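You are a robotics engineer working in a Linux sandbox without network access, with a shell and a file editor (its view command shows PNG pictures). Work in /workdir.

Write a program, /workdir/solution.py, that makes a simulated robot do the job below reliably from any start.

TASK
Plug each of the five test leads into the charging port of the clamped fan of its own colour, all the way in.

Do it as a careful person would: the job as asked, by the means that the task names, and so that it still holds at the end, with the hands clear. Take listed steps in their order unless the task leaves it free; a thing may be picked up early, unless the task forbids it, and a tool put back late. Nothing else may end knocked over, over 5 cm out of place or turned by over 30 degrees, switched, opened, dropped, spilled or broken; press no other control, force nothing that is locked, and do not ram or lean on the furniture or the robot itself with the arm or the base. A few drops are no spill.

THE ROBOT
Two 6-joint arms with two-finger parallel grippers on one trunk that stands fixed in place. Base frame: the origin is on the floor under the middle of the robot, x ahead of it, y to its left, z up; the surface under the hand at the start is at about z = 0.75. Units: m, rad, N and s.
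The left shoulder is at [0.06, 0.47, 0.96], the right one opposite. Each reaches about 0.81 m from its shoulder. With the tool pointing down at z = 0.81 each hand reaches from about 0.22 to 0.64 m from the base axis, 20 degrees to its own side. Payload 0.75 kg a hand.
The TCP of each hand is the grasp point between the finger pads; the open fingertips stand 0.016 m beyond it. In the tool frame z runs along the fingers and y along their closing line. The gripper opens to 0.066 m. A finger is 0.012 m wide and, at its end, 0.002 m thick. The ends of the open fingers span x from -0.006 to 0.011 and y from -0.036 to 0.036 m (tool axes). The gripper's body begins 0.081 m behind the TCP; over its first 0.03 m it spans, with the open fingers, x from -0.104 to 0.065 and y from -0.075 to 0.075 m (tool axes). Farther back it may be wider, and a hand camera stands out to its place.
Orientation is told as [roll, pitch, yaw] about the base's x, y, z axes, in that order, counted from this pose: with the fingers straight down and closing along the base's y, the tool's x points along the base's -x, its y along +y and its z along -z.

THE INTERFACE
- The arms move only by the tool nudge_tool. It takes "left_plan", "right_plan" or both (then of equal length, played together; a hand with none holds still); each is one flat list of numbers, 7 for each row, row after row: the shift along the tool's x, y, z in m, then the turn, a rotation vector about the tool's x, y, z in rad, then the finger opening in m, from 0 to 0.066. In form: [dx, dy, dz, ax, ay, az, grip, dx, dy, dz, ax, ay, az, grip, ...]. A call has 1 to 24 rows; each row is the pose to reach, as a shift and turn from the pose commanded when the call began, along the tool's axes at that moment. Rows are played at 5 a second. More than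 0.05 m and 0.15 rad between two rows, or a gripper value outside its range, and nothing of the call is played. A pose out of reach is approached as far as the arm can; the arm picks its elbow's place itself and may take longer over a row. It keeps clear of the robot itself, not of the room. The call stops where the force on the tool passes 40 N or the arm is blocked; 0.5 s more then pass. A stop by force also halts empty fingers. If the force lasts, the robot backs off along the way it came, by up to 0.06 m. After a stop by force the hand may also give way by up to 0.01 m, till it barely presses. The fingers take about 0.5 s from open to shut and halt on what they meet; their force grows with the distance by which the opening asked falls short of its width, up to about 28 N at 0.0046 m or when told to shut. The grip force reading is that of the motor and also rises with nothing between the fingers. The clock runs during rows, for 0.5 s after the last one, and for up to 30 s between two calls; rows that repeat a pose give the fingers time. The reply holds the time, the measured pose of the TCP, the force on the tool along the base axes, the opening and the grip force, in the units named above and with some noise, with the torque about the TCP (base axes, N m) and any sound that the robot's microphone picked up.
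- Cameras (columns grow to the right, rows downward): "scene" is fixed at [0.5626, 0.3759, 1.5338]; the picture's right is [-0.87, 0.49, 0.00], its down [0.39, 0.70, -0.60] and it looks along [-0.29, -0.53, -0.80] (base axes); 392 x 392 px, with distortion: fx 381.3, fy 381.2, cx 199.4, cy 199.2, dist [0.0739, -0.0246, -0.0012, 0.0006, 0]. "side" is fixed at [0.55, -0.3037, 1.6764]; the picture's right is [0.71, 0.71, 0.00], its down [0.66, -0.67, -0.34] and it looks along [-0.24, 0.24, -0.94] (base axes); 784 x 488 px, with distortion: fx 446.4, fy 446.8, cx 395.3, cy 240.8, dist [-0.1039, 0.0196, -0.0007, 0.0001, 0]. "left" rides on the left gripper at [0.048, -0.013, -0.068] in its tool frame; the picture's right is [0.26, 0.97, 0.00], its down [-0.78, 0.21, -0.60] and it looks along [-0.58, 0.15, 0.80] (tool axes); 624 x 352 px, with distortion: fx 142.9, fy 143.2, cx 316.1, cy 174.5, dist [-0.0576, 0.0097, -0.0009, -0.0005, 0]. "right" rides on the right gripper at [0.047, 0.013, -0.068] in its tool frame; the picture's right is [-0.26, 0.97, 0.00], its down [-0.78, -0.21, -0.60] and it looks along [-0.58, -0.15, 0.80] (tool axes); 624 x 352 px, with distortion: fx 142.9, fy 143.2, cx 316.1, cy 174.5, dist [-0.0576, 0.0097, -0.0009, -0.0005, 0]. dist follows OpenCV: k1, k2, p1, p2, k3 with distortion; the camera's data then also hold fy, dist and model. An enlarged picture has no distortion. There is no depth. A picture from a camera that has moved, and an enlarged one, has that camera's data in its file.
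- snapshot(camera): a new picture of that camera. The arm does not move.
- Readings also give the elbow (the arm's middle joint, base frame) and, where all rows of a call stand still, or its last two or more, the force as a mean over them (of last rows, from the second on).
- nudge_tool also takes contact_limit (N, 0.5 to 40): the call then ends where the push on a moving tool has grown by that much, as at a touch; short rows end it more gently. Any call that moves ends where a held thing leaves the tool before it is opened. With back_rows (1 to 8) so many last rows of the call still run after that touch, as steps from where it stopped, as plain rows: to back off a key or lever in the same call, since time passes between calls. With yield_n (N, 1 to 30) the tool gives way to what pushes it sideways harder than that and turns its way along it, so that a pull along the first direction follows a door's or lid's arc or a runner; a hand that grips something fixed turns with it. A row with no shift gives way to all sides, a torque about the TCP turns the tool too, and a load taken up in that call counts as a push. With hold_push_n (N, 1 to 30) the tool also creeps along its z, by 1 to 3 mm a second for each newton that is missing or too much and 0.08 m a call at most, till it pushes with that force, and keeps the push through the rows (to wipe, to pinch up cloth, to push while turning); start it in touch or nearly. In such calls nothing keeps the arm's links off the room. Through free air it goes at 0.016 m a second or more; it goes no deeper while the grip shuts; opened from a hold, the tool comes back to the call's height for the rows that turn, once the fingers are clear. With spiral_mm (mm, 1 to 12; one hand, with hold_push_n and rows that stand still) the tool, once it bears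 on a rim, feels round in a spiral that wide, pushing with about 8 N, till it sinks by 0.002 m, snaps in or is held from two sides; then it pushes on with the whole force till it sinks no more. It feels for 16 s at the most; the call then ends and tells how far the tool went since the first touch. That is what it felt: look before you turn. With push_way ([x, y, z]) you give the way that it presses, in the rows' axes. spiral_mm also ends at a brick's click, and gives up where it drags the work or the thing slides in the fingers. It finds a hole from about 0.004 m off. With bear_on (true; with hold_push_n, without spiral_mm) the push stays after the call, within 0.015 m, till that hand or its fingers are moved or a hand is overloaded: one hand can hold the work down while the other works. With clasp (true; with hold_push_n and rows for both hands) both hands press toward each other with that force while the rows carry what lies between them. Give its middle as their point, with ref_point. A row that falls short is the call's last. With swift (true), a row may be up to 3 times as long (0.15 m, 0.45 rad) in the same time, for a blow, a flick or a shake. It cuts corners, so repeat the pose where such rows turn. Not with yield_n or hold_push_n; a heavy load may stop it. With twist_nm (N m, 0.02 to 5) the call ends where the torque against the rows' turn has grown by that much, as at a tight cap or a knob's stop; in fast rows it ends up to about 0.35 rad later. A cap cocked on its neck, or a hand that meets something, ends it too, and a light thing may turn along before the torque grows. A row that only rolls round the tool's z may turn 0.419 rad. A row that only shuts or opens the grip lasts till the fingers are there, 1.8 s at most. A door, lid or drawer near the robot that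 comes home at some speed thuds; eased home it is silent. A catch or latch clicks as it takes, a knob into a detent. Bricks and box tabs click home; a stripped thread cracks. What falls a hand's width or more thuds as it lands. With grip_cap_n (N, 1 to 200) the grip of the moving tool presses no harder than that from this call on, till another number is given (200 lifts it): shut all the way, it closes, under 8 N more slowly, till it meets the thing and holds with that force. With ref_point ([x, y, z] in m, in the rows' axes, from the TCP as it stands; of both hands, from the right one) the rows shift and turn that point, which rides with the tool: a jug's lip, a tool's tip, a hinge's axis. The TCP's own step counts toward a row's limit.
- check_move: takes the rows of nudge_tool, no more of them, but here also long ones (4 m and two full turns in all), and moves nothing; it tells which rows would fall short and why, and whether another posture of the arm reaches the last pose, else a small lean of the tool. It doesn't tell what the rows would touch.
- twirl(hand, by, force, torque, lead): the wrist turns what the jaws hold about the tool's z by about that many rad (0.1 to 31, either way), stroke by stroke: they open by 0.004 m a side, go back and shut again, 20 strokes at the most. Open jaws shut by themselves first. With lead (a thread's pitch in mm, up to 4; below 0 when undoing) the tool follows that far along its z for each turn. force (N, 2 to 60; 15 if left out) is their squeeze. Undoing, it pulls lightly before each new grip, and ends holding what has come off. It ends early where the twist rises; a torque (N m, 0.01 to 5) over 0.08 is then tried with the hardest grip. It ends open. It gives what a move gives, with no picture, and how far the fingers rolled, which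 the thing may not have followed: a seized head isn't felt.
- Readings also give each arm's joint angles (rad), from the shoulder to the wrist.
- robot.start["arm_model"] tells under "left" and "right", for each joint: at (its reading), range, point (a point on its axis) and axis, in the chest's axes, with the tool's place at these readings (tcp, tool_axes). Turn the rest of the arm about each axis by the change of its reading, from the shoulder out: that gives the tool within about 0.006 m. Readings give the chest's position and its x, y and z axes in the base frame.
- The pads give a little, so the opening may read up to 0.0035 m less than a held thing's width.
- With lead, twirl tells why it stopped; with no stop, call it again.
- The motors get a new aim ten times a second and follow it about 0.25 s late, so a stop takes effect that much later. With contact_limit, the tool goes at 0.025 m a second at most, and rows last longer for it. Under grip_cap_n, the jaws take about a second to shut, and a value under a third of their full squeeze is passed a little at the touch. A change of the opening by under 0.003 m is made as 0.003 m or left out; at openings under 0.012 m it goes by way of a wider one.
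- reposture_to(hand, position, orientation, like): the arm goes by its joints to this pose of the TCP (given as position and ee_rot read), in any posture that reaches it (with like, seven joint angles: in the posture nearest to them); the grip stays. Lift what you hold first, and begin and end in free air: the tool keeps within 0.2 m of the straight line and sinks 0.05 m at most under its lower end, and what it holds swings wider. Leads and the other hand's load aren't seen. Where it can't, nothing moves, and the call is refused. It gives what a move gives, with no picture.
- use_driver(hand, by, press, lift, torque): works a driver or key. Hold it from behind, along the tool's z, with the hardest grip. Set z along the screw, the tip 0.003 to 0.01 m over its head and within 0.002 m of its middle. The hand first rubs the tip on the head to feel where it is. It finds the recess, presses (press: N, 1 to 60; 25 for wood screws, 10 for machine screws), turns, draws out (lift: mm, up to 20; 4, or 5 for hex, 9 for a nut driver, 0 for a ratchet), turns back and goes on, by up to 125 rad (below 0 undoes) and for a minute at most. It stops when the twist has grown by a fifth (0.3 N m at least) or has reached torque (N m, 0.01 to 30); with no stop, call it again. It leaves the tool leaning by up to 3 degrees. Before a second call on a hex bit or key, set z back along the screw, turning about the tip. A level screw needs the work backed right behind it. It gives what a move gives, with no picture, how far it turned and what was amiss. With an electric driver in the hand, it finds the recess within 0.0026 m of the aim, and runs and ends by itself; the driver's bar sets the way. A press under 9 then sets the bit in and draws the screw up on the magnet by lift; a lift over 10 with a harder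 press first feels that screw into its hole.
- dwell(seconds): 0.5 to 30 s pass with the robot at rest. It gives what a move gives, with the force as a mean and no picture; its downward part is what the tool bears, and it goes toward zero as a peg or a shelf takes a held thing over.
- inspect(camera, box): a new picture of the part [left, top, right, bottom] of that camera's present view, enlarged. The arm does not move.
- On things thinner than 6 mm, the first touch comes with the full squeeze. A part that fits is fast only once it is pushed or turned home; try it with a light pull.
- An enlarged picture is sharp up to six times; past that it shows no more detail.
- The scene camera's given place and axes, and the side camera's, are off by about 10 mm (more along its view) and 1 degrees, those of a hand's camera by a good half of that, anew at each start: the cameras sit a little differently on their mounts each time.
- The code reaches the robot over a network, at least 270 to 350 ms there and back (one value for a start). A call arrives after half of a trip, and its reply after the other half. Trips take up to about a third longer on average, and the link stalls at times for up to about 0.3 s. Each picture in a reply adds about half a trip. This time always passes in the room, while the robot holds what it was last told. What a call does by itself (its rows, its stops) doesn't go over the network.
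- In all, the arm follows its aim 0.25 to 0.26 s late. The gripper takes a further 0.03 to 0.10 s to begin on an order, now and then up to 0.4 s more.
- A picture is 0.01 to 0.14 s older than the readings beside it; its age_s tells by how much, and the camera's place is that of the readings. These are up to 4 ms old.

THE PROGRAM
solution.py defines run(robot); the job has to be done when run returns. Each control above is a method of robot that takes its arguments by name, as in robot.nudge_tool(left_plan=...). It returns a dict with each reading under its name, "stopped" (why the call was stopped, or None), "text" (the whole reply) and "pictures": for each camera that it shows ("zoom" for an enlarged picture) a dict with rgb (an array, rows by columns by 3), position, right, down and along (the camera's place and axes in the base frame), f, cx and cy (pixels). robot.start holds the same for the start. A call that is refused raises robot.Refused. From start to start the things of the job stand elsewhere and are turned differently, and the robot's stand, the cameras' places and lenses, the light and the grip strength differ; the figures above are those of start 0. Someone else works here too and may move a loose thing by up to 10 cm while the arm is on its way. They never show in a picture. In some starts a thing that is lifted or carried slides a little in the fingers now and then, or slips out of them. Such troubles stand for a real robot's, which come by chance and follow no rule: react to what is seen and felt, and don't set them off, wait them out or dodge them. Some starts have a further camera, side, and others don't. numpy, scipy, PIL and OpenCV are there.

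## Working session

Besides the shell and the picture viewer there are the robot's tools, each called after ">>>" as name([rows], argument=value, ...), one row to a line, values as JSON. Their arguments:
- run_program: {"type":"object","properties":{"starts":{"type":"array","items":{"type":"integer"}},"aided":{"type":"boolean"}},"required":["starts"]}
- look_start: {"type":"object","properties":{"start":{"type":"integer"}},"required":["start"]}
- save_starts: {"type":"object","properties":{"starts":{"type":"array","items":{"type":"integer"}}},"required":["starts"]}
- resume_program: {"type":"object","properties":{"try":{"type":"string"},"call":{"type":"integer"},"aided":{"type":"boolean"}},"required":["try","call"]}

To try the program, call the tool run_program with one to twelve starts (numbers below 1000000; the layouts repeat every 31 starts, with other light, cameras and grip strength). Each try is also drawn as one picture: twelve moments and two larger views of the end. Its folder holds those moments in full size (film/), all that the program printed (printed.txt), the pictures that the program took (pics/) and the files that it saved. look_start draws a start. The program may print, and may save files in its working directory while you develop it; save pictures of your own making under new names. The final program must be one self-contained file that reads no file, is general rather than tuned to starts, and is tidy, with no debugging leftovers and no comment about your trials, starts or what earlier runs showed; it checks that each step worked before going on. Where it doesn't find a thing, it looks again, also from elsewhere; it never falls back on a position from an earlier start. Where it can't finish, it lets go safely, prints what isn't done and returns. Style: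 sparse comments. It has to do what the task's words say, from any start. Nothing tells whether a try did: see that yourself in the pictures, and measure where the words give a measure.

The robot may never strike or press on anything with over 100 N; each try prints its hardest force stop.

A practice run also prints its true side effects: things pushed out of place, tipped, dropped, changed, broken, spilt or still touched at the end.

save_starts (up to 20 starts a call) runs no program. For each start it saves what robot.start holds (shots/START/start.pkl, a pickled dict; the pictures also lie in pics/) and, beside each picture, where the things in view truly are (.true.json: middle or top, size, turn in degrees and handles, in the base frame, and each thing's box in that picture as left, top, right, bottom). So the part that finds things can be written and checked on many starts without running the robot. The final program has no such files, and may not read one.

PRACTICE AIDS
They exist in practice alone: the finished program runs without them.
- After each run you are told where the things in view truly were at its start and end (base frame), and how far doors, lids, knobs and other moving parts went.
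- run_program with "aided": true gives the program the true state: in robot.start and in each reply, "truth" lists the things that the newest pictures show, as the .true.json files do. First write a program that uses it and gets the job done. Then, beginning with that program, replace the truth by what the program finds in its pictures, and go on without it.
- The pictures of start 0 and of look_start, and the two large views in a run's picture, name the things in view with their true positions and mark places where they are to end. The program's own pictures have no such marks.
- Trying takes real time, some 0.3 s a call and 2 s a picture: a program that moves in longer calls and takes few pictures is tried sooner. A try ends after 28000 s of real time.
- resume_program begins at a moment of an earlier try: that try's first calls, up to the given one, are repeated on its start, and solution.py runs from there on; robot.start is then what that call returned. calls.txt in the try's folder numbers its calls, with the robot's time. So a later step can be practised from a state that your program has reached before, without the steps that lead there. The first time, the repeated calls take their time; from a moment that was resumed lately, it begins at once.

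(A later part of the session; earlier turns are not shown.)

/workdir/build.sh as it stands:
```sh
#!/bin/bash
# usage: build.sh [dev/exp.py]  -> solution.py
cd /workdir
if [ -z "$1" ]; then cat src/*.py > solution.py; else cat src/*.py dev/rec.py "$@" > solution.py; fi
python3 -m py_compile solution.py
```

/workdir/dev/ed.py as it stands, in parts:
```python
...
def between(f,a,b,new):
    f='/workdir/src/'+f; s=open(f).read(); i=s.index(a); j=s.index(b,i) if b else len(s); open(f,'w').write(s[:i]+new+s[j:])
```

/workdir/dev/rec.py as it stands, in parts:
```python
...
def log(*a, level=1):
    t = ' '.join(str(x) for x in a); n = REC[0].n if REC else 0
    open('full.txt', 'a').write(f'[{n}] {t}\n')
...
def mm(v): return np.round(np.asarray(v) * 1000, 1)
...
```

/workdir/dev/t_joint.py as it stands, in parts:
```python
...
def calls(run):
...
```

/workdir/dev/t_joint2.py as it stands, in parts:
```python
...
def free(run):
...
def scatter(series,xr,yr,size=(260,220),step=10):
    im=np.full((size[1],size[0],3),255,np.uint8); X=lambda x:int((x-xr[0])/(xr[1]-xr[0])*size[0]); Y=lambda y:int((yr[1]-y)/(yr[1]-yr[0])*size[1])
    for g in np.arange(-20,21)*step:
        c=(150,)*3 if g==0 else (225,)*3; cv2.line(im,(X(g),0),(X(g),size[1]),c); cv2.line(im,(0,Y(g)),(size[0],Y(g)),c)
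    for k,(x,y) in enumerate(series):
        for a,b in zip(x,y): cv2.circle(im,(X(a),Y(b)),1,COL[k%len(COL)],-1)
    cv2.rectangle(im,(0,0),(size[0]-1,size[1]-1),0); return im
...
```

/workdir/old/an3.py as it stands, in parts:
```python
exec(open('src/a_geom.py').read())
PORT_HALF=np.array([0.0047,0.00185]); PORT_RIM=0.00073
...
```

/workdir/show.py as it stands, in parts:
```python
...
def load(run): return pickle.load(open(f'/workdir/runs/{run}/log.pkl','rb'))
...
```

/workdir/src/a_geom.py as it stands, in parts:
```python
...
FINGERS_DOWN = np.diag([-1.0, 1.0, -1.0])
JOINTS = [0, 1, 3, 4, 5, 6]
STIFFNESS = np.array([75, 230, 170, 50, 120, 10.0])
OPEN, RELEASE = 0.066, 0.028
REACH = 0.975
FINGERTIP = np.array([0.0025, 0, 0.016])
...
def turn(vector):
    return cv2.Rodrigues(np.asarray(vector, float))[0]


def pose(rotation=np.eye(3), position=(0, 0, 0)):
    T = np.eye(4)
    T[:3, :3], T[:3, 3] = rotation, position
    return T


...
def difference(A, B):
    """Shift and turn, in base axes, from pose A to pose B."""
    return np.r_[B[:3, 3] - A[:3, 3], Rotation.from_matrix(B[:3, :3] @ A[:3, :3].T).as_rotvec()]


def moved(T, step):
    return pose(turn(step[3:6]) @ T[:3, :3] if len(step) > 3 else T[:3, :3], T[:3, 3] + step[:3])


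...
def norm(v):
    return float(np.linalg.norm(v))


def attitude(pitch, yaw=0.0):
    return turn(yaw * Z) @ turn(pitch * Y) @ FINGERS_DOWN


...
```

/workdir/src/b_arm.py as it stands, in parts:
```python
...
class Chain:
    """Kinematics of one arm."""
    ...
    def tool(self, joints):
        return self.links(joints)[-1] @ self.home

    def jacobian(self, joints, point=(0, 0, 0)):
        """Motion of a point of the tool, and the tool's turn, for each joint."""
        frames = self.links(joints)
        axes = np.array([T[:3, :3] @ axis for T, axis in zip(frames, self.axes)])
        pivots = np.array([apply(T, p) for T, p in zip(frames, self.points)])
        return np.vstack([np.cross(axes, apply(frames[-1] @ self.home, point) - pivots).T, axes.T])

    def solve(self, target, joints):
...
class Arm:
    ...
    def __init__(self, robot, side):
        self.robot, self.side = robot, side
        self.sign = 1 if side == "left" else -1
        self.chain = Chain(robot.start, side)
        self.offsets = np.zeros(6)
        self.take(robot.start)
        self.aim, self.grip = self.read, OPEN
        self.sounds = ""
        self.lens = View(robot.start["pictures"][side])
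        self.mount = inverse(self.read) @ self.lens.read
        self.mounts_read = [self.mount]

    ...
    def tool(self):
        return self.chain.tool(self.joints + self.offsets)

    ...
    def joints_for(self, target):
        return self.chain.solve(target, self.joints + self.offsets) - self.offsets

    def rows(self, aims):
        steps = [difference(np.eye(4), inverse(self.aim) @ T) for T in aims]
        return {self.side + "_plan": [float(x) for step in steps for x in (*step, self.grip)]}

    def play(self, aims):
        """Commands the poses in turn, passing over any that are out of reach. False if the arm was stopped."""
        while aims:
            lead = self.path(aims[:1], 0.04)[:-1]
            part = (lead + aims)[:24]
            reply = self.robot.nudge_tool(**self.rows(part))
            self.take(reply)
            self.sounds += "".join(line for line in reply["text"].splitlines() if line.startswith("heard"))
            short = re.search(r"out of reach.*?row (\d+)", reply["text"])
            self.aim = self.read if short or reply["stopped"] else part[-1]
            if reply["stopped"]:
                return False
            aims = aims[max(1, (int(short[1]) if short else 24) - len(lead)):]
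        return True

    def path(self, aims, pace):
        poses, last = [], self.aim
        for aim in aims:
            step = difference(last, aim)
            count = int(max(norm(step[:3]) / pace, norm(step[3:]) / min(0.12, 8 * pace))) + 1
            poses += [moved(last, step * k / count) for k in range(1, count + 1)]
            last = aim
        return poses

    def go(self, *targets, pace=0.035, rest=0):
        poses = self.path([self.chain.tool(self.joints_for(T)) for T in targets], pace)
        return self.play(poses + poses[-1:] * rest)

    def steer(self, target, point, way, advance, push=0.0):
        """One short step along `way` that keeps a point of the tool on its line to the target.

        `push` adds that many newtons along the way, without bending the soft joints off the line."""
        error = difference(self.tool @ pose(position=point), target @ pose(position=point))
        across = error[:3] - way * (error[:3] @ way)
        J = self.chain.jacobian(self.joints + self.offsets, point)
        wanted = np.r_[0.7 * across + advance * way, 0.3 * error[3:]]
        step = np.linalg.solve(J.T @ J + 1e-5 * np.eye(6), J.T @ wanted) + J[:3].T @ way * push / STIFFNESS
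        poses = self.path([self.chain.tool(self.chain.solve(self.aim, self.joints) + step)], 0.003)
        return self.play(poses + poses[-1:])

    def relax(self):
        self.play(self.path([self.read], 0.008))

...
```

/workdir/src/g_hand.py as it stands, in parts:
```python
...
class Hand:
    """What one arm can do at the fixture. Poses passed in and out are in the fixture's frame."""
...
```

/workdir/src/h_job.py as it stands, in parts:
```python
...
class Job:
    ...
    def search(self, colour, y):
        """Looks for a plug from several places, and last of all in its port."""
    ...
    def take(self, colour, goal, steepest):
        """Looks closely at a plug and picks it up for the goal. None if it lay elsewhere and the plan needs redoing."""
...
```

View /workdir/v/a.png

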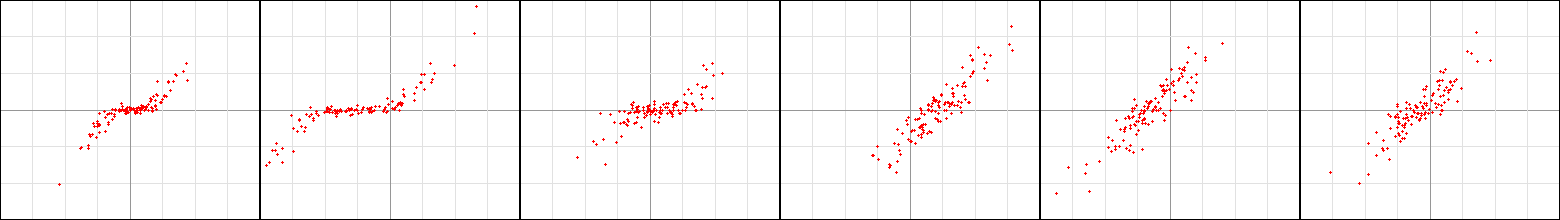

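```bash
cd /workdir && cat > dev/t_joint4.py <<'E'
from dev.t_joint import *
from scipy.optimize import least_squares
np.set_printoptions(precision=2,suppress=True,linewidth=220)
run='025_start0'; C=calls(run); L=load(run); ch=Chain(L[0]['r'],'right')
def model(p,drive): lo,hi=p; return np.where(drive>hi,drive-hi,np.where(drive<lo,drive-lo,0))
def score(name,aims):
    S=[(c,a) for c,a in zip(C,aims) if c['tag']!='go']
    dr=np.array([ch.solve(a,c['q1'])-c['q0'] for c,a in S])*1000; dq=np.array([c['q1']-c['q0'] for c,a in S])*1000
    R=[least_squares(lambda p:model(p,dr[:,j])-dq[:,j],[-8,8]) for j in range(6)]
    print(name.ljust(14),np.array([r.fun.std() for r in R]),[r.x.round(0).tolist() for r in R])
score('plain',[c['aim'] for c in C])
for step in (0.01,np.radians(0.5),np.radians(1),0.005):
    score('euler%.4f'%step,[pose(Rotation.from_euler('xyz',np.round(Rotation.from_matrix(c['aim'][:3,:3]@FINGERS_DOWN).as_euler('xyz')/step)*step).as_matrix()@FINGERS_DOWN,c['aim'][:3,3]) for c in C])
for th in (0.005,0.008,0.01,0.012,0.015):
    A=[];R=C[0]['aim'][:3,:3]
    for c in C:
        if norm(difference(pose(R),c['aim'])[3:])>th: R=c['aim'][:3,:3]
        A.append(pose(R,c['aim'][:3,3]))
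    score('hold%.3f'%th,A)
for tag in ('J3','J4'):
  for c in [c for c in C if c['tag']==tag][:16]:
    e=lambda T:Rotation.from_matrix(T[:3,:3]@FINGERS_DOWN).as_euler('xyz')*1000
    print(tag,e(c['aim']).round(1),e(c['read']).round(1),mm(c['aim'][:3,3]),mm(c['read'][:3,3]),c['raw'])
print(L[20]['r']['text'])
E
python3 -m dev.t_joint4
```

```text
plain          [1.09 1.23 2.   2.86 3.19 2.77] [[-4.0, 6.0], [-23.0, 2.0], [-6.0, 10.0], [7.0, 11.0], [-8.0, -4.0], [-6.0, -1.0]]
euler0.0100    [1.24 1.28 2.27 3.71 4.04 3.66] [[-5.0, 6.0], [-24.0, 3.0], [-7.0, 12.0], [3.0, 13.0], [-12.0, -2.0], [-10.0, 2.0]]
euler0.0087    [1.21 1.31 2.3  3.68 4.2  3.62] [[-5.0, 6.0], [-24.0, 3.0], [-7.0, 12.0], [5.0, 12.0], [-11.0, -2.0], [-9.0, 2.0]]
euler0.0175    [1.51 1.98 2.31 4.73 4.73 4.41] [[-5.0, 6.0], [-24.0, 3.0], [-11.0, 15.0], [0.0, 18.0], [-17.0, 3.0], [-16.0, 14.0]]
euler0.0050    [1.15 1.31 1.98 3.26 3.45 3.15] [[-4.0, 6.0], [-24.0, 2.0], [-6.0, 11.0], [6.0, 11.0], [-9.0, -4.0], [-7.0, 0.0]]
hold0.005      [1.09 1.22 2.02 2.95 3.27 2.79] [[-4.0, 6.0], [-23.0, 2.0], [-6.0, 11.0], [7.0, 10.0], [-8.0, -4.0], [-6.0, -1.0]]
hold0.008      [1.07 1.19 2.1  3.01 3.63 2.96] [[-5.0, 6.0], [-23.0, 2.0], [-6.0, 12.0], [6.0, 10.0], [-9.0, -4.0], [-6.0, -0.0]]
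hold0.010      [1.13 1.32 2.11 3.46 4.01 3.17] [[-5.0, 6.0], [-23.0, 2.0], [-6.0, 13.0], [7.0, 11.0], [-10.0, -2.0], [-6.0, 0.0]]
hold0.012      [1.17 1.24 2.37 3.59 4.4  3.78] [[-5.0, 6.0], [-23.0, 2.0], [-8.0, 14.0], [6.0, 11.0], [-12.0, -1.0], [-7.0, 2.0]]
hold0.015      [1.2  1.4  2.42 3.87 5.07 3.88] [[-5.0, 6.0], [-22.0, 2.0], [-9.0, 14.0], [5.0, 13.0], [-13.0, 6.0], [-11.0, 2.0]]
J3 [   1.5 -347.8   -2. ] [  -5. -358.   -3.] [369.6 -79.8 859.8] [373.3 -79.4 860.6] [ 1.01  0.51  0.    1.56 -0.39  0.92  1.23]
J3 [   2.9 -345.5   -3.9] [  -5. -358.   -3.] [369.2 -79.7 859.7] [373.1 -79.6 860.4] [ 1.02  0.51  0.    1.57 -0.39  0.92  1.23]
J3 [   4.4 -343.3   -5.9] [   0. -348.   -9.] [368.7 -79.5 859.5] [371.3 -79.1 859.8] [ 1.01  0.51  0.    1.57 -0.38  0.92  1.23]
J3 [   5.8 -341.1   -7.8] [   0. -348.   -9.] [368.3 -79.4 859.4] [371.3 -79.2 859.6] [ 1.02  0.51  0.    1.57 -0.38  0.92  1.23]
J3 [   7.3 -338.8   -9.8] [  -2. -348.   -9.] [367.9 -79.2 859.3] [371.2 -79.3 859.5] [ 1.02  0.51  0.    1.57 -0.38  0.92  1.23]
J3 [   8.7 -336.6  -11.7] [   0. -348.   -9.] [367.5 -79.  859.1] [371.  -79.3 859.3] [ 1.02  0.51  0.    1.57 -0.38  0.92  1.23]
J3 [  10.1 -334.4  -13.6] [   2. -337.  -12.] [367.1 -78.9 859. ] [369.  -78.8 858.5] [ 1.02  0.51  0.    1.57 -0.36  0.92  1.23]
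J3 [  11.6 -332.1  -15.6] [   2. -335.  -12.] [366.7 -78.7 858.8] [368.9 -78.9 858.4] [ 1.02  0.51  0.    1.57 -0.36  0.92  1.23]
J3 [  10.1 -334.4  -13.6] [   2. -335.  -12.] [367.1 -78.9 859. ] [368.9 -78.9 858.4] [ 1.02  0.51  0.    1.57 -0.36  0.92  1.23]
J3 [   8.7 -336.6  -11.7] [   5. -344.  -14.] [367.5 -79.  859.1] [370.3 -78.2 858.7] [ 1.02  0.51  0.    1.57 -0.37  0.91  1.23]
J3 [   7.3 -338.8   -9.8] [   3. -343.  -12.] [367.9 -79.2 859.3] [370.2 -78.4 858.5] [ 1.02  0.51  0.    1.57 -0.37  0.91  1.23]
J3 [   5.8 -341.1   -7.8] [   2. -346.  -11.] [368.3 -79.4 859.4] [370.7 -78.7 858.6] [ 1.02  0.51  0.    1.57 -0.37  0.91  1.23]
J3 [   4.4 -343.3   -5.9] [   2. -346.  -11.] [368.7 -79.5 859.5] [370.7 -79.1 858.4] [ 1.02  0.51  0.    1.57 -0.37  0.91  1.23]
J3 [   2.9 -345.5   -3.9] [   0. -345.   -5.] [369.2 -79.7 859.7] [370.6 -79.3 858.3] [ 1.02  0.51  0.    1.57 -0.37  0.91  1.23]
J3 [   1.5 -347.8   -2. ] [   0. -345.   -5.] [369.6 -79.8 859.8] [370.6 -79.4 858.2] [ 1.02  0.51  0.    1.57 -0.37  0.91  1.23]
J3 [   0. -350.   -0.] [  -4. -347.    0.] [370. -80. 860.] [370.9 -79.6 858.3] [ 1.02  0.51  0.    1.57 -0.38  0.91  1.23]
J4 [  -2.8 -349.     0. ] [ -14. -351.    5.] [369.8 -80.6 859.9] [371.2 -81.8 857.6] [ 1.02  0.51  0.    1.57 -0.39  0.92  1.23]
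J4 [  -5.6 -348.    -0. ] [ -16. -351.    5.] [369.6 -81.1 859.9] [371.1 -81.9 857.6] [ 1.02  0.51  0.    1.57 -0.39  0.92  1.23]
J4 [  -8.5 -347.    -0. ] [ -14. -351.    5.] [369.4 -81.7 859.8] [371.1 -81.9 857.5] [ 1.02  0.51  0.    1.57 -0.39  0.92  1.23]
J4 [ -11.3 -346.    -0. ] [ -23. -351.    7.] [369.2 -82.3 859.7] [371.1 -83.2 857.5] [ 1.02  0.51  0.    1.57 -0.39  0.92  1.23]
J4 [ -14.1 -345.    -0. ] [ -23. -351.    7.] [369.  -82.8 859.7] [371.1 -83.3 857.4] [ 1.02  0.51  0.    1.57 -0.39  0.92  1.23]
J4 [ -16.9 -343.9   -0. ] [ -31. -346.    5.] [368.9 -83.4 859.6] [370.2 -85.1 857. ] [ 1.02  0.51  0.    1.57 -0.39  0.93  1.23]
J4 [ -19.8 -342.9   -0.1] [ -29. -346.    5.] [368.7 -83.9 859.6] [370.2 -85.1 857.1] [ 1.02  0.51  0.    1.57 -0.39  0.93  1.23]
J4 [ -22.6 -341.9   -0.1] [ -29. -346.    5.] [368.5 -84.5 859.5] [370.2 -85.1 857.1] [ 1.02  0.51  0.    1.57 -0.39  0.93  1.23]
J4 [ -19.8 -342.9   -0.1] [ -29. -346.    5.] [368.7 -83.9 859.6] [370.2 -85.2 857. ] [ 1.01  0.51  0.    1.57 -0.39  0.93  1.23]
J4 [ -16.9 -343.9   -0. ] [ -29. -346.    4.] [368.9 -83.4 859.6] [370.2 -85.2 857. ] [ 1.01  0.51  0.    1.57 -0.39  0.93  1.23]
J4 [ -14.1 -345.    -0. ] [ -31. -344.    4.] [369.  -82.8 859.7] [370.1 -85.4 857.1] [ 1.02  0.51  0.    1.57 -0.39  0.93  1.23]
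J4 [ -11.3 -346.    -0. ] [ -23. -347.    4.] [369.2 -82.3 859.7] [370.5 -83.8 857.2] [ 1.02  0.51  0.    1.57 -0.38  0.93  1.23]
J4 [  -8.5 -347.    -0. ] [ -23. -347.    2.] [369.4 -81.7 859.8] [370.5 -83.7 857.2] [ 1.02  0.51  0.    1.57 -0.38  0.93  1.23]
J4 [  -5.6 -348.    -0. ] [ -23. -347.    2.] [369.6 -81.1 859.9] [370.5 -83.7 857.2] [ 1.02  0.51  0.    1.57 -0.38  0.93  1.23]
J4 [  -2.8 -349.     0. ] [ -16. -349.    2.] [369.8 -80.6 859.9] [370.9 -82.2 857.6] [ 1.02  0.51  0.    1.57 -0.38  0.92  1.23]
J4 [   0. -350.   -0.] [ -14. -349.    2.] [370. -80. 860.] [370.9 -82.1 857.6] [ 1.01  0.51  0.    1.57 -0.38  0.92  1.23]
clock: 30.4
left_position: [0.2881, 0.0192, 1.0701]
left_ee_rot: [0.019, 0.016, -0.007]
left_wrist_force: [-0.7, -0.1, -0.1]
left_wrist_torque: [0.01, 0.0, 0.02]
left_width: 0.066
left_gripper_force: 0.0
left_joint angles: [1.1, 0.66, 0.0, 0.536, 0.007, 1.97, 1.094]
left_elbow: [0.165, 0.2639, 1.1599]
right_position: [0.3712, -0.0819, 0.8593]
right_ee_rot: [-0.012, -0.353, 0.003]
right_wrist_force: [-4.9, -6.3, 1.0]
right_wrist_torque: [-0.03, -0.05, -0.05]
right_width: 0.066
right_gripper_force: 0.0
right_joint angles: [1.016, 0.506, 0.0, 1.574, -0.386, 0.916, 1.229]
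right_elbow: [0.1641, -0.3019, 1.193]
right joints allow a turn about the tool's z of: [1.745, -4.189]
chest position: [-0.0001, -0.0001, 0.96]
chest axes: [[1.0, 0.0, 0.0], [0.0, 1.0, 0.0], [0.0, 0.0, 1.0]]
```

```bash
cd /workdir && python3 - <<'E'
from dev.t_joint import *
C=[c for c in calls('024_start0') if c['tag']!='go']
e=lambda T:Rotation.from_matrix(T[:3,:3]@FINGERS_DOWN).as_euler('xyz')*1000
for tag in 'A A2 B C G'.split():
    S=[c for c in C if c['tag']==tag]; print(tag)
    for j in (3,4,5): print('  lag',j,' '.join('%5.1f'%(1000*(c['a1']-c['q1'])[j]) for c in S),'   raw-q',' '.join('%3.0f'%(1000*(c['raw'][JOINTS]-c['q1'])[j]) for c in S))
C=calls('025_start0')
for j in (3,4):
    S=[c for c in C if c['tag']=='J%d'%j]
    print(j,'q  ',' '.join('%4.0f'%(1000*(c['q1']-S[0]['q0'])[j]) for c in S)); print('  raw',' '.join('%4.0f'%(1000*(c['raw'][JOINTS]-S[0]['q0'])[j]) for c in S)); print('  aim',' '.join('%4.0f'%(1000*(c['a1']-S[0]['q0'])[j]) for c in S))
    print('  tq ',' '.join('%4.0f'%(100*c['J'][:,j]@np.r_[c['force'],c['torque']]) for c in S))
for j in (0,1,2):
    S=[c for c in C if c['tag']=='J%d'%j]
    print(j,'lag',' '.join('%4.0f'%(1000*(c['a1']-c['q1'])[j]) for c in S))
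    print('  tq ',' '.join('%4.0f'%(100*c['J'][:,j]@np.r_[c['force'],c['torque']]) for c in S))
E
```

```text
A
  lag 3  11.4  11.0  11.5  10.6  10.7   9.9  10.0   9.7   9.7   9.7   9.8   9.8  10.2  10.4    raw-q   1   0  -0  -0  -1  -0  -1   1   0  -1   1   1   0   0
  lag 4  -4.9  -4.8  -4.7  -5.1  -4.6  -5.1  -4.8  -6.5  -6.4  -6.9  -6.1  -5.8  -5.9  -5.0    raw-q  -1  -1  -2  -1  -1   1   0  -2  -2  -1  -1  -0  -1  -0
  lag 5 -13.3 -11.1 -13.2 -10.9 -11.0  -9.9  -9.9  -9.6  -9.7  -9.6  -9.3  -9.4 -11.2 -11.5    raw-q  -1  -2  -1   0   0  -0   1  -0   0   1   0   0  -0  -0
A2
  lag 3  10.9  11.1  11.0  11.3  10.3  12.1  11.2   9.5   9.6   9.7  10.1   9.4   9.5  10.1    raw-q   0   0   0   0  -1   0   1  -2  -0  -1  -1   0  -0  -0
  lag 4  -5.7  -5.3  -5.8  -5.8  -5.4  -4.7  -4.2  -5.3  -5.7  -5.6  -3.4  -6.0  -5.5  -3.2    raw-q  -2   0  -1  -1  -1  -1  -1   1   0   0   2  -0  -0   1
  lag 5 -11.4 -11.8 -11.5 -13.3  -9.3 -12.7 -13.2 -10.5 -11.2 -11.4 -11.9 -10.2 -10.4 -11.5    raw-q   1  -0  -2  -1   2  -1  -1   1   0  -0   1  -1   1  -0
B
  lag 3  10.9  11.9  11.5   9.9  10.9  10.4  10.5  10.1  10.3  11.4  10.7  10.7  10.4  10.5    raw-q   0   1   1  -1  -1   0  -0  -1   1   1  -0  -1   1   0
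  lag 4  -5.4  -6.3  -5.8  -6.6  -5.5  -8.2  -7.8  -6.8  -7.5  -5.5  -4.9  -6.4  -7.5  -7.4    raw-q   1  -1   1  -0   1  -1  -1  -0  -1   0   0  -2  -2  -1
  lag 5 -14.5 -14.7 -12.2 -11.1 -12.7 -11.8 -11.8 -12.2 -13.6 -14.7 -13.5 -14.6 -13.7 -13.9    raw-q  -2  -1  -0  -0  -1  -2  -1  -1   0  -1  -0   1   2  -1
C
  lag 3  10.6  10.6  10.5  10.7  11.0  10.7  11.4  10.8  11.3  10.2  10.3  10.8    raw-q   0  -0  -1  -0  -1  -1   1  -0  -0   0  -0   1
  lag 4  -6.0  -7.2  -7.5  -7.1  -5.4  -6.3  -6.7  -7.3  -6.0  -8.5  -7.5  -5.5    raw-q   2   0  -0  -1   1  -1   0   0   0  -2  -1   2
  lag 5 -12.7 -13.7 -13.1 -12.8 -13.8 -13.0 -15.8 -13.0 -15.6 -13.8 -13.3 -14.9    raw-q  -1   1   3  -1  -0   1  -2   0   0   0  -0   1
G
  lag 3  10.5  10.2  10.8   9.5   9.8   9.8   9.5  10.6  10.3  10.0  10.1  10.3    raw-q  -0  -1   1  -2  -0   0   0   0   1  -1   0   1
  lag 4 -11.0 -11.7 -10.2  -7.6  -7.4  -8.3  -8.5  -5.9  -6.2  -6.2  -8.0  -7.0    raw-q  -0  -2   0   2   1  -1   0   2   0   1   1   1
  lag 5 -15.3 -14.2 -13.7 -12.5 -13.4 -13.9 -12.4 -15.7 -14.3 -12.9 -14.3 -14.5    raw-q  -1  -0   0   1   1   2   1   0  -1   0  -1  -1
3 q      1    1   14   14   13   13   27   30   30   20   20   16   16   17   17   14   -1   -1   -8   -8   -7  -11  -10  -12  -12   -9    0   -0
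  raw    2    2   14   14   14   14   28   28   28   21   21   15   15   15   15   14   -2   -2   -7   -7   -9  -11  -11  -11  -11  -11    0    0
  aim   14   17   20   23   26   29   32   35   32   29   26   23   20   17   14   11    8    5    2   -1   -4   -7   -4   -1    2    5    8   11
  tq   -24  -19  -11   -9  -18  -26    6  -13    5  -26  -12  -11  -11    7    8    2   -3    5    2  -22    2   12    8   -7  -27  -18  -17  -15
4 q      5    7    4   13   12   22   19   19   19   19   23   14   15   15    9    6    4    1    2   -8   -7   -6   -8   -8   -8   -4   -5    2
  raw    5    6    5   12   12   22   22   22   22   22   24   15   15   15    8    8    3    1    3   -8   -8   -8   -9   -9   -8   -6   -6    1
  aim    1    4    7   10   13   16   19   22   19   16   13   10    7    4    1   -2   -5   -8  -11  -14  -17  -20  -17  -14  -11   -8   -5   -2
  tq    72  -36 -117  -11 -101   26   30  -44  -42   14  102   19  -18   86   34   55   14   19   92  -24   13   70   -6  -41  -20    5  -75   -0
0 lag   -2    1    4    7    7    9    7    6    3   -0   -2   -2   -2   -2   -4   -7   -5   -5   -4   -2   -2   -3    0    4    6    5    7    8
  tq   -12  -18   -9   10  -50  -33  -41  -20  -12  -12  -42  -41   -7   30   -4    2  -67  -11   32   10   19   44  -32  -37  -15  -25  -21  -71
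1 lag   -2   -0    1    1    3    2    3    6    3    0   -4   -6  -10  -13  -16  -19  -21  -24  -25  -26  -27  -23  -18  -15  -11   -9   -6   -3
  tq    -4  -23  -47  -76  -77  -20  -86 -123  -84  -14    7   16   -1   74   56  141   45  135  185  152  131   32   40   -7   41   55  -79  -11
2 lag    9    8    6    9   10    8    8   10    8    5    3   -0   -3    0    2    9    5    2    1    5    1    0    5    8   10   11   12   13
  tq  -135   26 -137 -171 -135 -119 -170  -50   87   28   98  268  145  264  239  233  -21  100  262  274  178  243  143  -41 -166 -177  -62 -151
```

```bash
cd /workdir && cat > dev/t_joint5.py <<'E'
from dev.t_joint import *
from dev.t_joint2 import scatter
np.set_printoptions(precision=1,suppress=True,linewidth=220)
run='025_start0'; C=[c for c in calls(run) if c['tag']!='go']; L=load(run); ch=Chain(L[0]['r'],'right')
bias=np.mean([c['a1']-c['q1'] for c in C],0)
eul=lambda T:Rotation.from_matrix(T[:3,:3]@FINGERS_DOWN).as_euler('xyz')*1000
for c in C:
    Ji=np.linalg.inv(c['J']); d=np.linalg.solve(Ji[3:,3:],(c['q1']+bias-c['a1'])[3:]); c['d']=d; c['eff']=moved(c['aim'],np.r_[0,0,0,d])
for tag in ('J0','J1','J3','J4'):
    S=[c for c in C if c['tag']==tag]; print(tag)
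    for k in range(3):
        print('  aim',' '.join('%4.0f'%(eul(c['aim'])[k]+350*(k==1)) for c in S)); print('  eff',' '.join('%4.0f'%(eul(c['eff'])[k]+350*(k==1)) for c in S))
S=[c for c in C if c['tag']=='R']
print(np.std([c['d'] for c in S],0)*1000)
cv2.imwrite('v/a.png',np.hstack([scatter([([eul(c['aim'])[k]+350*(k==1) for c in S],[eul(c['eff'])[k]+350*(k==1) for c in S])],(-40,40),(-40,40),(400,400)) for k in range(3)]))
E
python3 -m dev.t_joint5
```

```text
J0
  aim    0    0    0    0    0    0    0    0    0    0    0    0    0    0    0    0    0    0    0    0    0    0    0    0    0    0    0    0
  eff    2    2    7    7    3    2    1   -1   -1   -1   -3   -1   -1    0    1   -0   -1   -2   -0    2    2    1    0    0    0   -0   -0    0
  aim   -0   -0   -0   -0   -0   -0   -0   -0   -0   -0   -0   -0   -0   -0   -0   -0   -0   -0   -0   -0   -0   -0   -0   -0   -0   -0   -0   -0
  eff   -3   -3   -2   -2    0    3   -3   -2   -2   -2    2    2    2    2   -2   -4   -0    0    2    1    1   -0    2    2    2   -1   -1   -1
  aim    3    6    9   12   15   18   21   24   21   18   15   12    9    6    3   -0   -3   -6   -9  -12  -15  -18  -15  -12   -9   -6   -3   -0
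  eff   -1    2    5    8   11   15   22   27   24   21   19   15   11    8    5    1   -4   -5   -9  -12  -15  -16  -17  -13  -13   -8   -4   -1
J1
  aim   -3   -5   -8  -11  -14  -16  -19  -22  -19  -16  -14  -11   -8   -5   -3    0    3    5    8   11   14   16   14   11    8    5    3    0
  eff   -1   -2   -8  -12  -15  -18  -19  -19  -16  -16  -17  -12   -8   -6   -6   -4    5    7    6    8   10   18   19    8    9    6    5    1
  aim    2    3    5    6    8   10   11   13   11   10    8    6    5    3    2   -0   -2   -3   -5   -6   -8   -9   -8   -6   -5   -3   -2   -0
  eff    4    5    5    5    7   11   12   12   10   11    9   10    5    5   -0   -2   -3   -3   -2   -7   -9   -8   -8   -9   -7   -4   -2    0
  aim    1    2    3    4    5    5    6    7    6    5    5    4    3    2    1   -0   -1   -2   -3   -4   -5   -6   -5   -4   -3   -2   -1   -0
  eff   -2   -0    3    6    7    5    8    6    5    4    3    4    0    3    0   -0   -2   -4   -2   -5   -3   -5   -4   -2   -1   -3   -2   -3
J3
  aim    1    3    4    6    7    9   10   12   10    9    7    6    4    3    1    0   -1   -3   -4   -6   -7   -9   -7   -6   -4   -3   -1    0
  eff   -2   -1    5    5    3    5    9    9    9   11   10    9   10    9    9    6   -4   -3   -4   -3   -2   -7   -7   -7   -7   -7    0    0
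  aim    2    4    7    9   11   13   16   18   16   13   11    9    7    4    2   -0   -2   -4   -7   -9  -11  -13  -11   -9   -7   -4   -2   -0
  eff   -1   -1    8    8    8    8   18   20   20   12   12    9    9    9    9    7   -3   -3   -8   -9   -8  -10  -10  -11  -11   -9   -3   -3
  aim   -2   -4   -6   -8  -10  -12  -14  -16  -14  -12  -10   -8   -6   -4   -2   -0    2    4    6    8   10   12   10    8    6    4    2   -0
  eff   -1    0   -9   -8   -7   -7  -13  -13  -14  -14  -13  -12  -13   -8   -9   -4    3    2    6    5    3    8   11   12   13   14    5    4
J4
  aim   -3   -6   -8  -11  -14  -17  -20  -23  -20  -17  -14  -11   -8   -6   -3    0    3    6    8   11   14   17   14   11    8    6    3    0
  eff   -2   -5   -3  -12  -12  -18  -17  -18  -17  -16  -17  -10  -10   -9   -3   -1   -0    3    4   11   12   13   14   13   10    6    5    2
  aim    1    2    3    4    5    6    7    8    7    6    5    4    3    2    1   -0   -1   -2   -3   -4   -5   -6   -5   -4   -3   -2   -1   -0
  eff    1    2    2    2    2    6    6    7    6    6    7    5    4    4    3    2    0   -1   -2   -4   -2   -3   -2   -1   -3   -3   -2    2
  aim    0   -0   -0   -0   -0   -0   -0   -0   -0   -0   -0   -0   -0   -0    0   -0   -0   -0   -0   -0   -0   -0   -0   -0   -0   -0   -0   -0
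  eff    2    2    2    5    5    2    3    3    3    2    1    1   -1   -1   -1   -1    2   -0   -1   -1   -1   -1   -1   -1    1    1    3    1
[3.  2.4 3.5]
```

View /workdir/v/a.png

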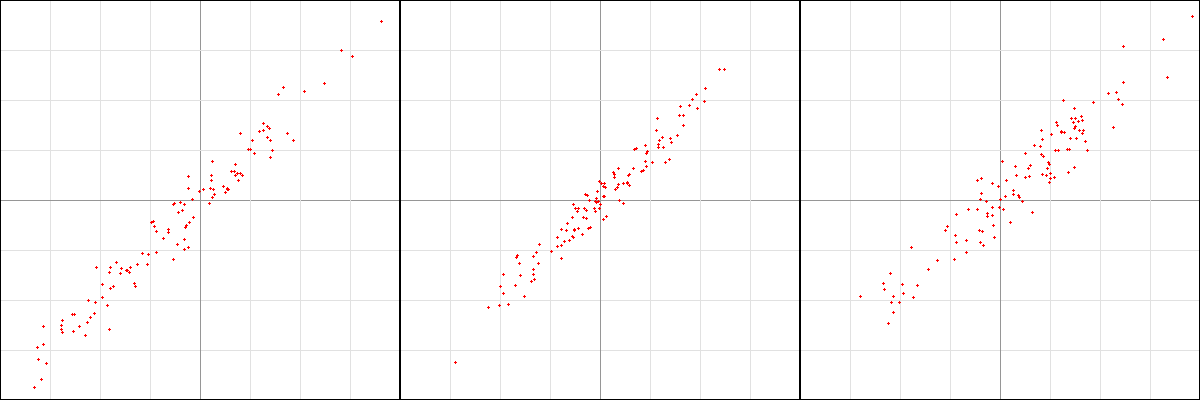

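```bash
cd /workdir && cat > dev/e7.py <<'E'
def main(R):
    h=Hand(R,'right'); arm=h.arm
    T0=pose(attitude(-0.35),(0.37,-0.08,0.86))
    def call(aims,**kw):
        r=R.nudge_tool(**arm.rows(aims),**kw); arm.take(r); arm.aim=aims[-1]
        return r
    R.tag='go'
    arm.go(moved(T0,np.array([-0.02,0,0.01])),moved(T0,np.array([-0.01,0,0])),T0,pace=0.01,rest=2)
    q=arm.chain.solve(arm.aim,arm.joints)
    rng=np.random.default_rng(0); q0=q.copy()
    for tag in ('one','two','roll.025','roll.06','back2.5','back5'):
        R.tag=tag
        for k in range(45):
            q=q0+0.6*(q-q0)+rng.normal(size=6)*0.007*(1+(np.arange(6)==1)); T=arm.chain.tool(q)
            if tag=='one': call([T])
            elif tag=='two': call([T,T])
            elif tag[0]=='r': call([T@pose(turn(float(tag[4:])*Z)),T])
            else: call([moved(T,-float(tag[4:])/1000*X),T])
E
./build.sh dev/e7.py
```

```text
(no output)
```

>>> run_program(starts=[0], aided=true)

```text
start 0: the program ran to its end; ended at 330 s after 272 calls; force stops 0; side effects: none; picture: runs/026_start0/film.png
truly, at the start (base frame, m): black test lead middle [0.352, 0.086, 0.753]; black plug middle [0.348, 0.068, 0.754], turned -86.0 degrees; pink test lead middle [0.351, -0.006, 0.753]; pink plug middle [0.348, -0.033, 0.754], turned -86.0 degrees; white test lead middle [0.351, -0.095, 0.753]; white plug middle [0.348, -0.134, 0.754], turned -94.0 degrees; blue test lead middle [0.355, -0.18, 0.753]; blue plug middle [0.36, -0.218, 0.754], turned -90.0 degrees; yellow test lead middle [0.359, -0.237, 0.753]; yellow plug middle [0.376, -0.251, 0.754], turned -93.0 degrees
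truly, at the end (base frame, m): black test lead middle [0.352, 0.086, 0.753]; black plug middle [0.348, 0.068, 0.754], turned -86.0 degrees; pink test lead middle [0.351, -0.006, 0.753]; pink plug middle [0.348, -0.033, 0.754], turned -86.0 degrees; white test lead middle [0.351, -0.095, 0.753]; white plug middle [0.348, -0.134, 0.754], turned -94.0 degrees; blue test lead middle [0.355, -0.18, 0.753]; blue plug middle [0.36, -0.218, 0.754], turned -90.0 degrees; yellow test lead middle [0.359, -0.237, 0.753]; yellow plug middle [0.376, -0.251, 0.754], turned -93.0 degrees
```

```bash
cd /workdir && cat > dev/t_joint6.py <<'E'
from dev.t_joint import *
from dev.t_joint2 import scatter
from scipy.optimize import least_squares
np.set_printoptions(precision=2,suppress=True,linewidth=220)
C=[c for c in calls(sys.argv[1]) if c['tag']!='go']; rows=[]
def model(p,drive): lo,hi=p; return np.where(drive>hi,drive-hi,np.where(drive<lo,drive-lo,0))
for tag in dict.fromkeys(c['tag'] for c in C):
    S=[c for c in C if c['tag']==tag]
    dr=np.array([c['a1']-c['q0'] for c in S])*1000; dq=np.array([c['q1']-c['q0'] for c in S])*1000
    R=[least_squares(lambda p:model(p,dr[:,j])-dq[:,j],[-8,8]) for j in range(6)]
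    tool=np.array([c['J'][:3]@r for c,r in zip(S,np.array([r.fun for r in R]).T)])
    print(tag.ljust(9),np.array([r.fun.std() for r in R]),'tool',tool.std(0),[r.x.round(0).tolist() for r in R])
E
python3 -m dev.t_joint6 026_start0
```

```text
one       [1.24 2.17 2.55 2.69 3.22 2.57] tool [0.61 0.61 1.12] [[-4.0, 7.0], [-23.0, 3.0], [-9.0, 10.0], [5.0, 11.0], [-7.0, -4.0], [-7.0, 0.0]]
two       [1.38 1.15 2.5  3.47 3.29 3.02] tool [0.51 0.74 0.67] [[-4.0, 5.0], [-24.0, 2.0], [-5.0, 9.0], [5.0, 11.0], [-8.0, -5.0], [-7.0, 3.0]]
roll.025  [0.87 1.3  2.19 4.44 3.03 3.49] tool [0.68 0.59 0.73] [[-3.0, 6.0], [-22.0, 1.0], [-5.0, 7.0], [-8.0, 8.0], [-7.0, -5.0], [-9.0, -7.0]]
roll.06   [0.75 1.31 1.76 4.32 4.04 5.37] tool [0.76 0.8  0.6 ] [[-2.0, 6.0], [-22.0, 1.0], [-6.0, 8.0], [-8.0, 8.0], [-7.0, 8.0], [-8.0, 8.0]]
back2.5   [1.38 1.09 2.58 3.96 3.2  3.56] tool [0.74 0.69 0.65] [[-3.0, 5.0], [-21.0, 3.0], [-9.0, 6.0], [-8.0, 10.0], [-4.0, -4.0], [-5.0, -1.0]]
back5     [1.27 1.63 2.25 2.73 2.46 3.44] tool [0.63 0.61 0.8 ] [[-3.0, 2.0], [-18.0, 3.0], [-10.0, -1.0], [7.0, 11.0], [-5.0, -3.0], [-8.0, -4.0]]
```

```bash
cd /workdir && cp -r src old/src_023 && python3 - <<'E'
from dev.ed import *
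print(open('dev/ed.py').read())
E
python3 - <<'E'
import pickle,numpy as np
np.set_printoptions(precision=1,suppress=True,linewidth=200)
from dev.t_joint2 import *
for run in D:
  for side in ('right','left'):
    C=[c for c in free(run) if c['side']==side]+[c for c in D[run] if c['side']==side and c['tag'] in('carry','grasp','let_go') and not c['bad']]
    if len(C)<30: continue
    dq=np.array([c['q1']-c['q0'] for c in C])*1000; lag=np.array([c['a1']-c['q1'] for c in C])*1000
    f=lambda j,s:np.median(lag[s*dq[:,j]>3,j]) if (s*dq[:,j]>3).sum()>2 else np.nan
    print(run,side[0],'half',np.array([(f(j,1)-f(j,-1))/2 for j in range(6)]),'mid',np.array([(f(j,1)+f(j,-1))/2 for j in range(6)]))
E
```

```text
def sub(f,a,b):
    f='/workdir/src/'+f; s=open(f).read(); assert s.count(a)==1,(f,a,s.count(a)); open(f,'w').write(s.replace(a,b))
def between(f,a,b,new):
    f='/workdir/src/'+f; s=open(f).read(); i=s.index(a); j=s.index(b,i) if b else len(s); open(f,'w').write(s[:i]+new+s[j:])

020_start1 r half [ 5.  11.4  9.3 -0.8  1.4  1.6] mid [ 0.1 -2.2  1.2 -0.  -3.6 -0.4]
020_start1 l half [ 6.4 12.4  7.8 -0.6 -1.2  3. ] mid [ 0.2 -7.1  1.7  5.8 -2.5 -4.6]
020_start3 r half [ 4.6 12.   5.   1.3 -0.2  6.6] mid [-0.5 -5.8  5.6  0.9 -5.7 -0.3]
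020_start3 l half [ 5.9 14.5  7.   2.3  1.8  6.6] mid [ 0.5 -7.6  1.4 -1.5 -2.2  1.1]
020_start5 r half [ 3.4 12.8  4.8  1.2 -1.6  1.5] mid [-0.  -6.8  5.9 -1.2 -7.5 -0.1]
020_start5 l half [ 4.1 13.1  8.6  4.5  2.3  3.1] mid [ 2.1 -7.7  5.3 -2.2 -8.1  0.2]
020_start7 r half [ 4.9 11.1  6.5 -0.2  1.2  2.3] mid [-0.4 -3.2 -5.1 -2.6 -1.7 -5.3]
020_start7 l half [ 5.3 11.4  5.6  0.5 -0.8  nan] mid [ 5.3  0.  -0.5  5.2  0.7  nan]
023_start1 r half [ 4.9 10.7  6.2 -1.7  1.   1.4] mid [ 1.6 -4.8  4.7  1.8 -6.2  0.1]
023_start1 l half [ 6.4 11.6  5.3  0.  -0.   3.1] mid [-0.8 -7.1  2.5  2.3 -3.4 -2.8]
023_start2 r half [ 5.6 10.4  4.1  1.7 -0.7  5.2] mid [-1.1 -3.   1.9 -4.2 -2.4  2.8]
023_start2 l half [ 4.8 11.1  5.2 -0.5  1.9  0.8] mid [ 0.8 -6.5  1.9  4.7 -3.2 -3.2]
023_start3 r half [ 3.4 13.8  4.3  1.1  0.5  2.1] mid [-1.3 -7.5  6.1  1.7 -7.1 -3.7]
023_start3 l half [ 5.  12.1  6.9  1.2  1.6  3.5] mid [ 0.8 -4.3 -2.9  1.5  0.7 -0.7]
023_start4 r half [ 4.2 12.5  6.2  2.4  0.5  6.1] mid [ 1.2 -5.3  2.9 -4.2 -3.1  3.6]
023_start4 l half [ 7.2 11.7  4.8  1.6  0.6  6. ] mid [ 0.  -8.9  4.8 -2.5 -4.7  0.1]
023_start6 r half [ 4.  11.7  6.7  1.1 -1.   5. ] mid [-0.2 -2.5  4.7 -3.6 -2.4  5.1]
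023_start6 l half [ 4.7 11.8  nan  0.6  0.6  0.4] mid [-0.3 -5.4  nan  2.6 -4.6  1.4]
023_start8 r half [ 4.2 11.6  4.6  3.9 -1.5  7.6] mid [ 0.6 -3.9  4.4 -2.6 -4.2  0.5]
023_start8 l half [ 4.1 10.4  5.9  2.5  0.7  7.4] mid [ 0.1 -3.9  0.2 -7.5 -5.5  3.4]
```

```bash
cd /workdir && python3 - <<'E'
from dev.ed import *
sub('a_geom.py',"STIFFNESS = np.array([75, 230, 170, 50, 120, 10.0])\n","STIFFNESS = np.array([75, 230, 170, 50, 120, 10.0])\nPLAY = np.array([0.0043, 0.011, 0.006, 0.001, 0.0005, 0.003])\n")
sub('b_arm.py',"""        self.aim, self.grip = self.read, OPEN
""","""        self.aim, self.grip = self.read, OPEN
        self.followed, self.sag = self.joints, np.zeros(6)
""")
between('b_arm.py',"    def play(self, aims):","    def path(",'''    def play(self, aims, trust=1.0):
        """Commands the poses in turn, passing over any that are out of reach. False if the arm was stopped.

        Also tracks where play alone would leave the joints, and by how much they sag from there."""
        while aims:
            lead = self.path(aims[:1], 0.04)[:-1]
            part = (lead + aims)[:24]
            reply = self.robot.nudge_tool(**self.rows(part))
            self.take(reply)
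            self.sounds += "".join(line for line in reply["text"].splitlines() if line.startswith("heard"))
            short = re.search(r"out of reach.*?row (\\d+)", reply["text"])
            self.aim = self.read if short or reply["stopped"] else part[-1]
            for aim in part[-5:] if self.aim is part[-1] else [self.aim]:
                commanded = self.chain.solve(aim, self.joints)
                self.followed = np.clip(self.followed, commanded - PLAY, commanded + PLAY)
            self.sag += (trust if self.aim is part[-1] else 1.0) * (self.followed - self.joints - self.sag)
            if reply["stopped"]:
                return False
            aims = aims[max(1, (int(short[1]) if short else 24) - len(lead)):]
        return True

''')
between('b_arm.py',"    def steer(","    def relax(",'''    def steer(self, target, force=(0, 0, 0), point=(0, 0, 0)):
        """One short, exact step. `force` is added at a point of the tool without bending the soft joints aside."""
        goal = self.joints_for(target)
        self.sag += self.chain.jacobian(self.joints + self.offsets, point)[:3].T @ force / STIFFNESS
        aim = self.chain.tool(goal + self.sag + PLAY * np.clip((goal - self.joints) / 0.001, -1, 1))
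        poses = self.path([aim], 0.004)
        return self.play(poses + poses[-1:], 0.5)

''')
E
cat > dev/e7.py <<'E'
def main(R):
    rng=np.random.default_rng(0)
    H={s:Hand(R,s) for s in ('left','right')}
    for h in H.values():
        h.arm.go(pose(attitude(-0.1),(0.31,0.39*h.arm.sign,1.0)))
    for side,places in (('right',((0.33,-0.22,-0.35),(0.39,-0.08,-0.35),(0.37,0.03,-0.55))),('left',((0.33,0.16,-0.25),(0.40,0.04,-0.45)))):
        arm=H[side].arm
        for x,y,pitch in places:
            T0=pose(attitude(pitch),(x,y,0.89))
            for rep in range(4):
                R.tag='go'
                arm.go(moved(T0,np.array([-0.03,0.02*(rep-1.5),(0.02,-0.03,0.0,-0.03)[rep]])),moved(T0,-0.016*X),pace=0.012,rest=1)
                out=[mm(arm.tool[:3,3]-T0[:3,3])]
                for k,d in enumerate((-0.012,-0.009,-0.006,-0.004,-0.002,-0.001)):
                    arm.steer(moved(T0,d*X)); out.append(mm(arm.tool[:3,3]-T0[:3,3]-d*X))
                for k in range(3):
                    if rep%2: arm.play([moved(arm.aim,0.001*X)]*2)
                    else: arm.steer(moved(T0,k*0.001*X))
                    out.append(mm(arm.tool[:3,3]-T0[:3,3]-k*0.001*X))
                log(side[0],x,y,rep,' '.join('%5.1f'%v for o in out for v in o))
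        arm.go(pose(attitude(-0.1),(0.31,0.39*arm.sign,1.0)))
E
./build.sh dev/e7.py
```

```text
(no output)
```

>>> run_program(starts=[0], aided=true)

```text
start 0: the program ran to its end; ended at 317 s after 205 calls; force stops 0; side effects: none; picture: runs/027_start0/film.png
truly, at the start (base frame, m): black test lead middle [0.352, 0.086, 0.753]; black plug middle [0.348, 0.068, 0.754], turned -86.0 degrees; pink test lead middle [0.351, -0.006, 0.753]; pink plug middle [0.348, -0.033, 0.754], turned -86.0 degrees; white test lead middle [0.351, -0.095, 0.753]; white plug middle [0.348, -0.134, 0.754], turned -94.0 degrees; blue test lead middle [0.355, -0.18, 0.753]; blue plug middle [0.36, -0.218, 0.754], turned -90.0 degrees; yellow test lead middle [0.359, -0.237, 0.753]; yellow plug middle [0.376, -0.251, 0.754], turned -93.0 degrees
truly, at the end (base frame, m): black test lead middle [0.352, 0.086, 0.753]; black plug middle [0.348, 0.068, 0.754], turned -86.0 degrees; pink test lead middle [0.351, -0.006, 0.753]; pink plug middle [0.348, -0.033, 0.754], turned -86.0 degrees; white test lead middle [0.351, -0.095, 0.753]; white plug middle [0.348, -0.134, 0.754], turned -94.0 degrees; blue test lead middle [0.355, -0.18, 0.753]; blue plug middle [0.36, -0.218, 0.754], turned -90.0 degrees; yellow test lead middle [0.359, -0.237, 0.753]; yellow plug middle [0.376, -0.251, 0.754], turned -93.0 degrees
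```

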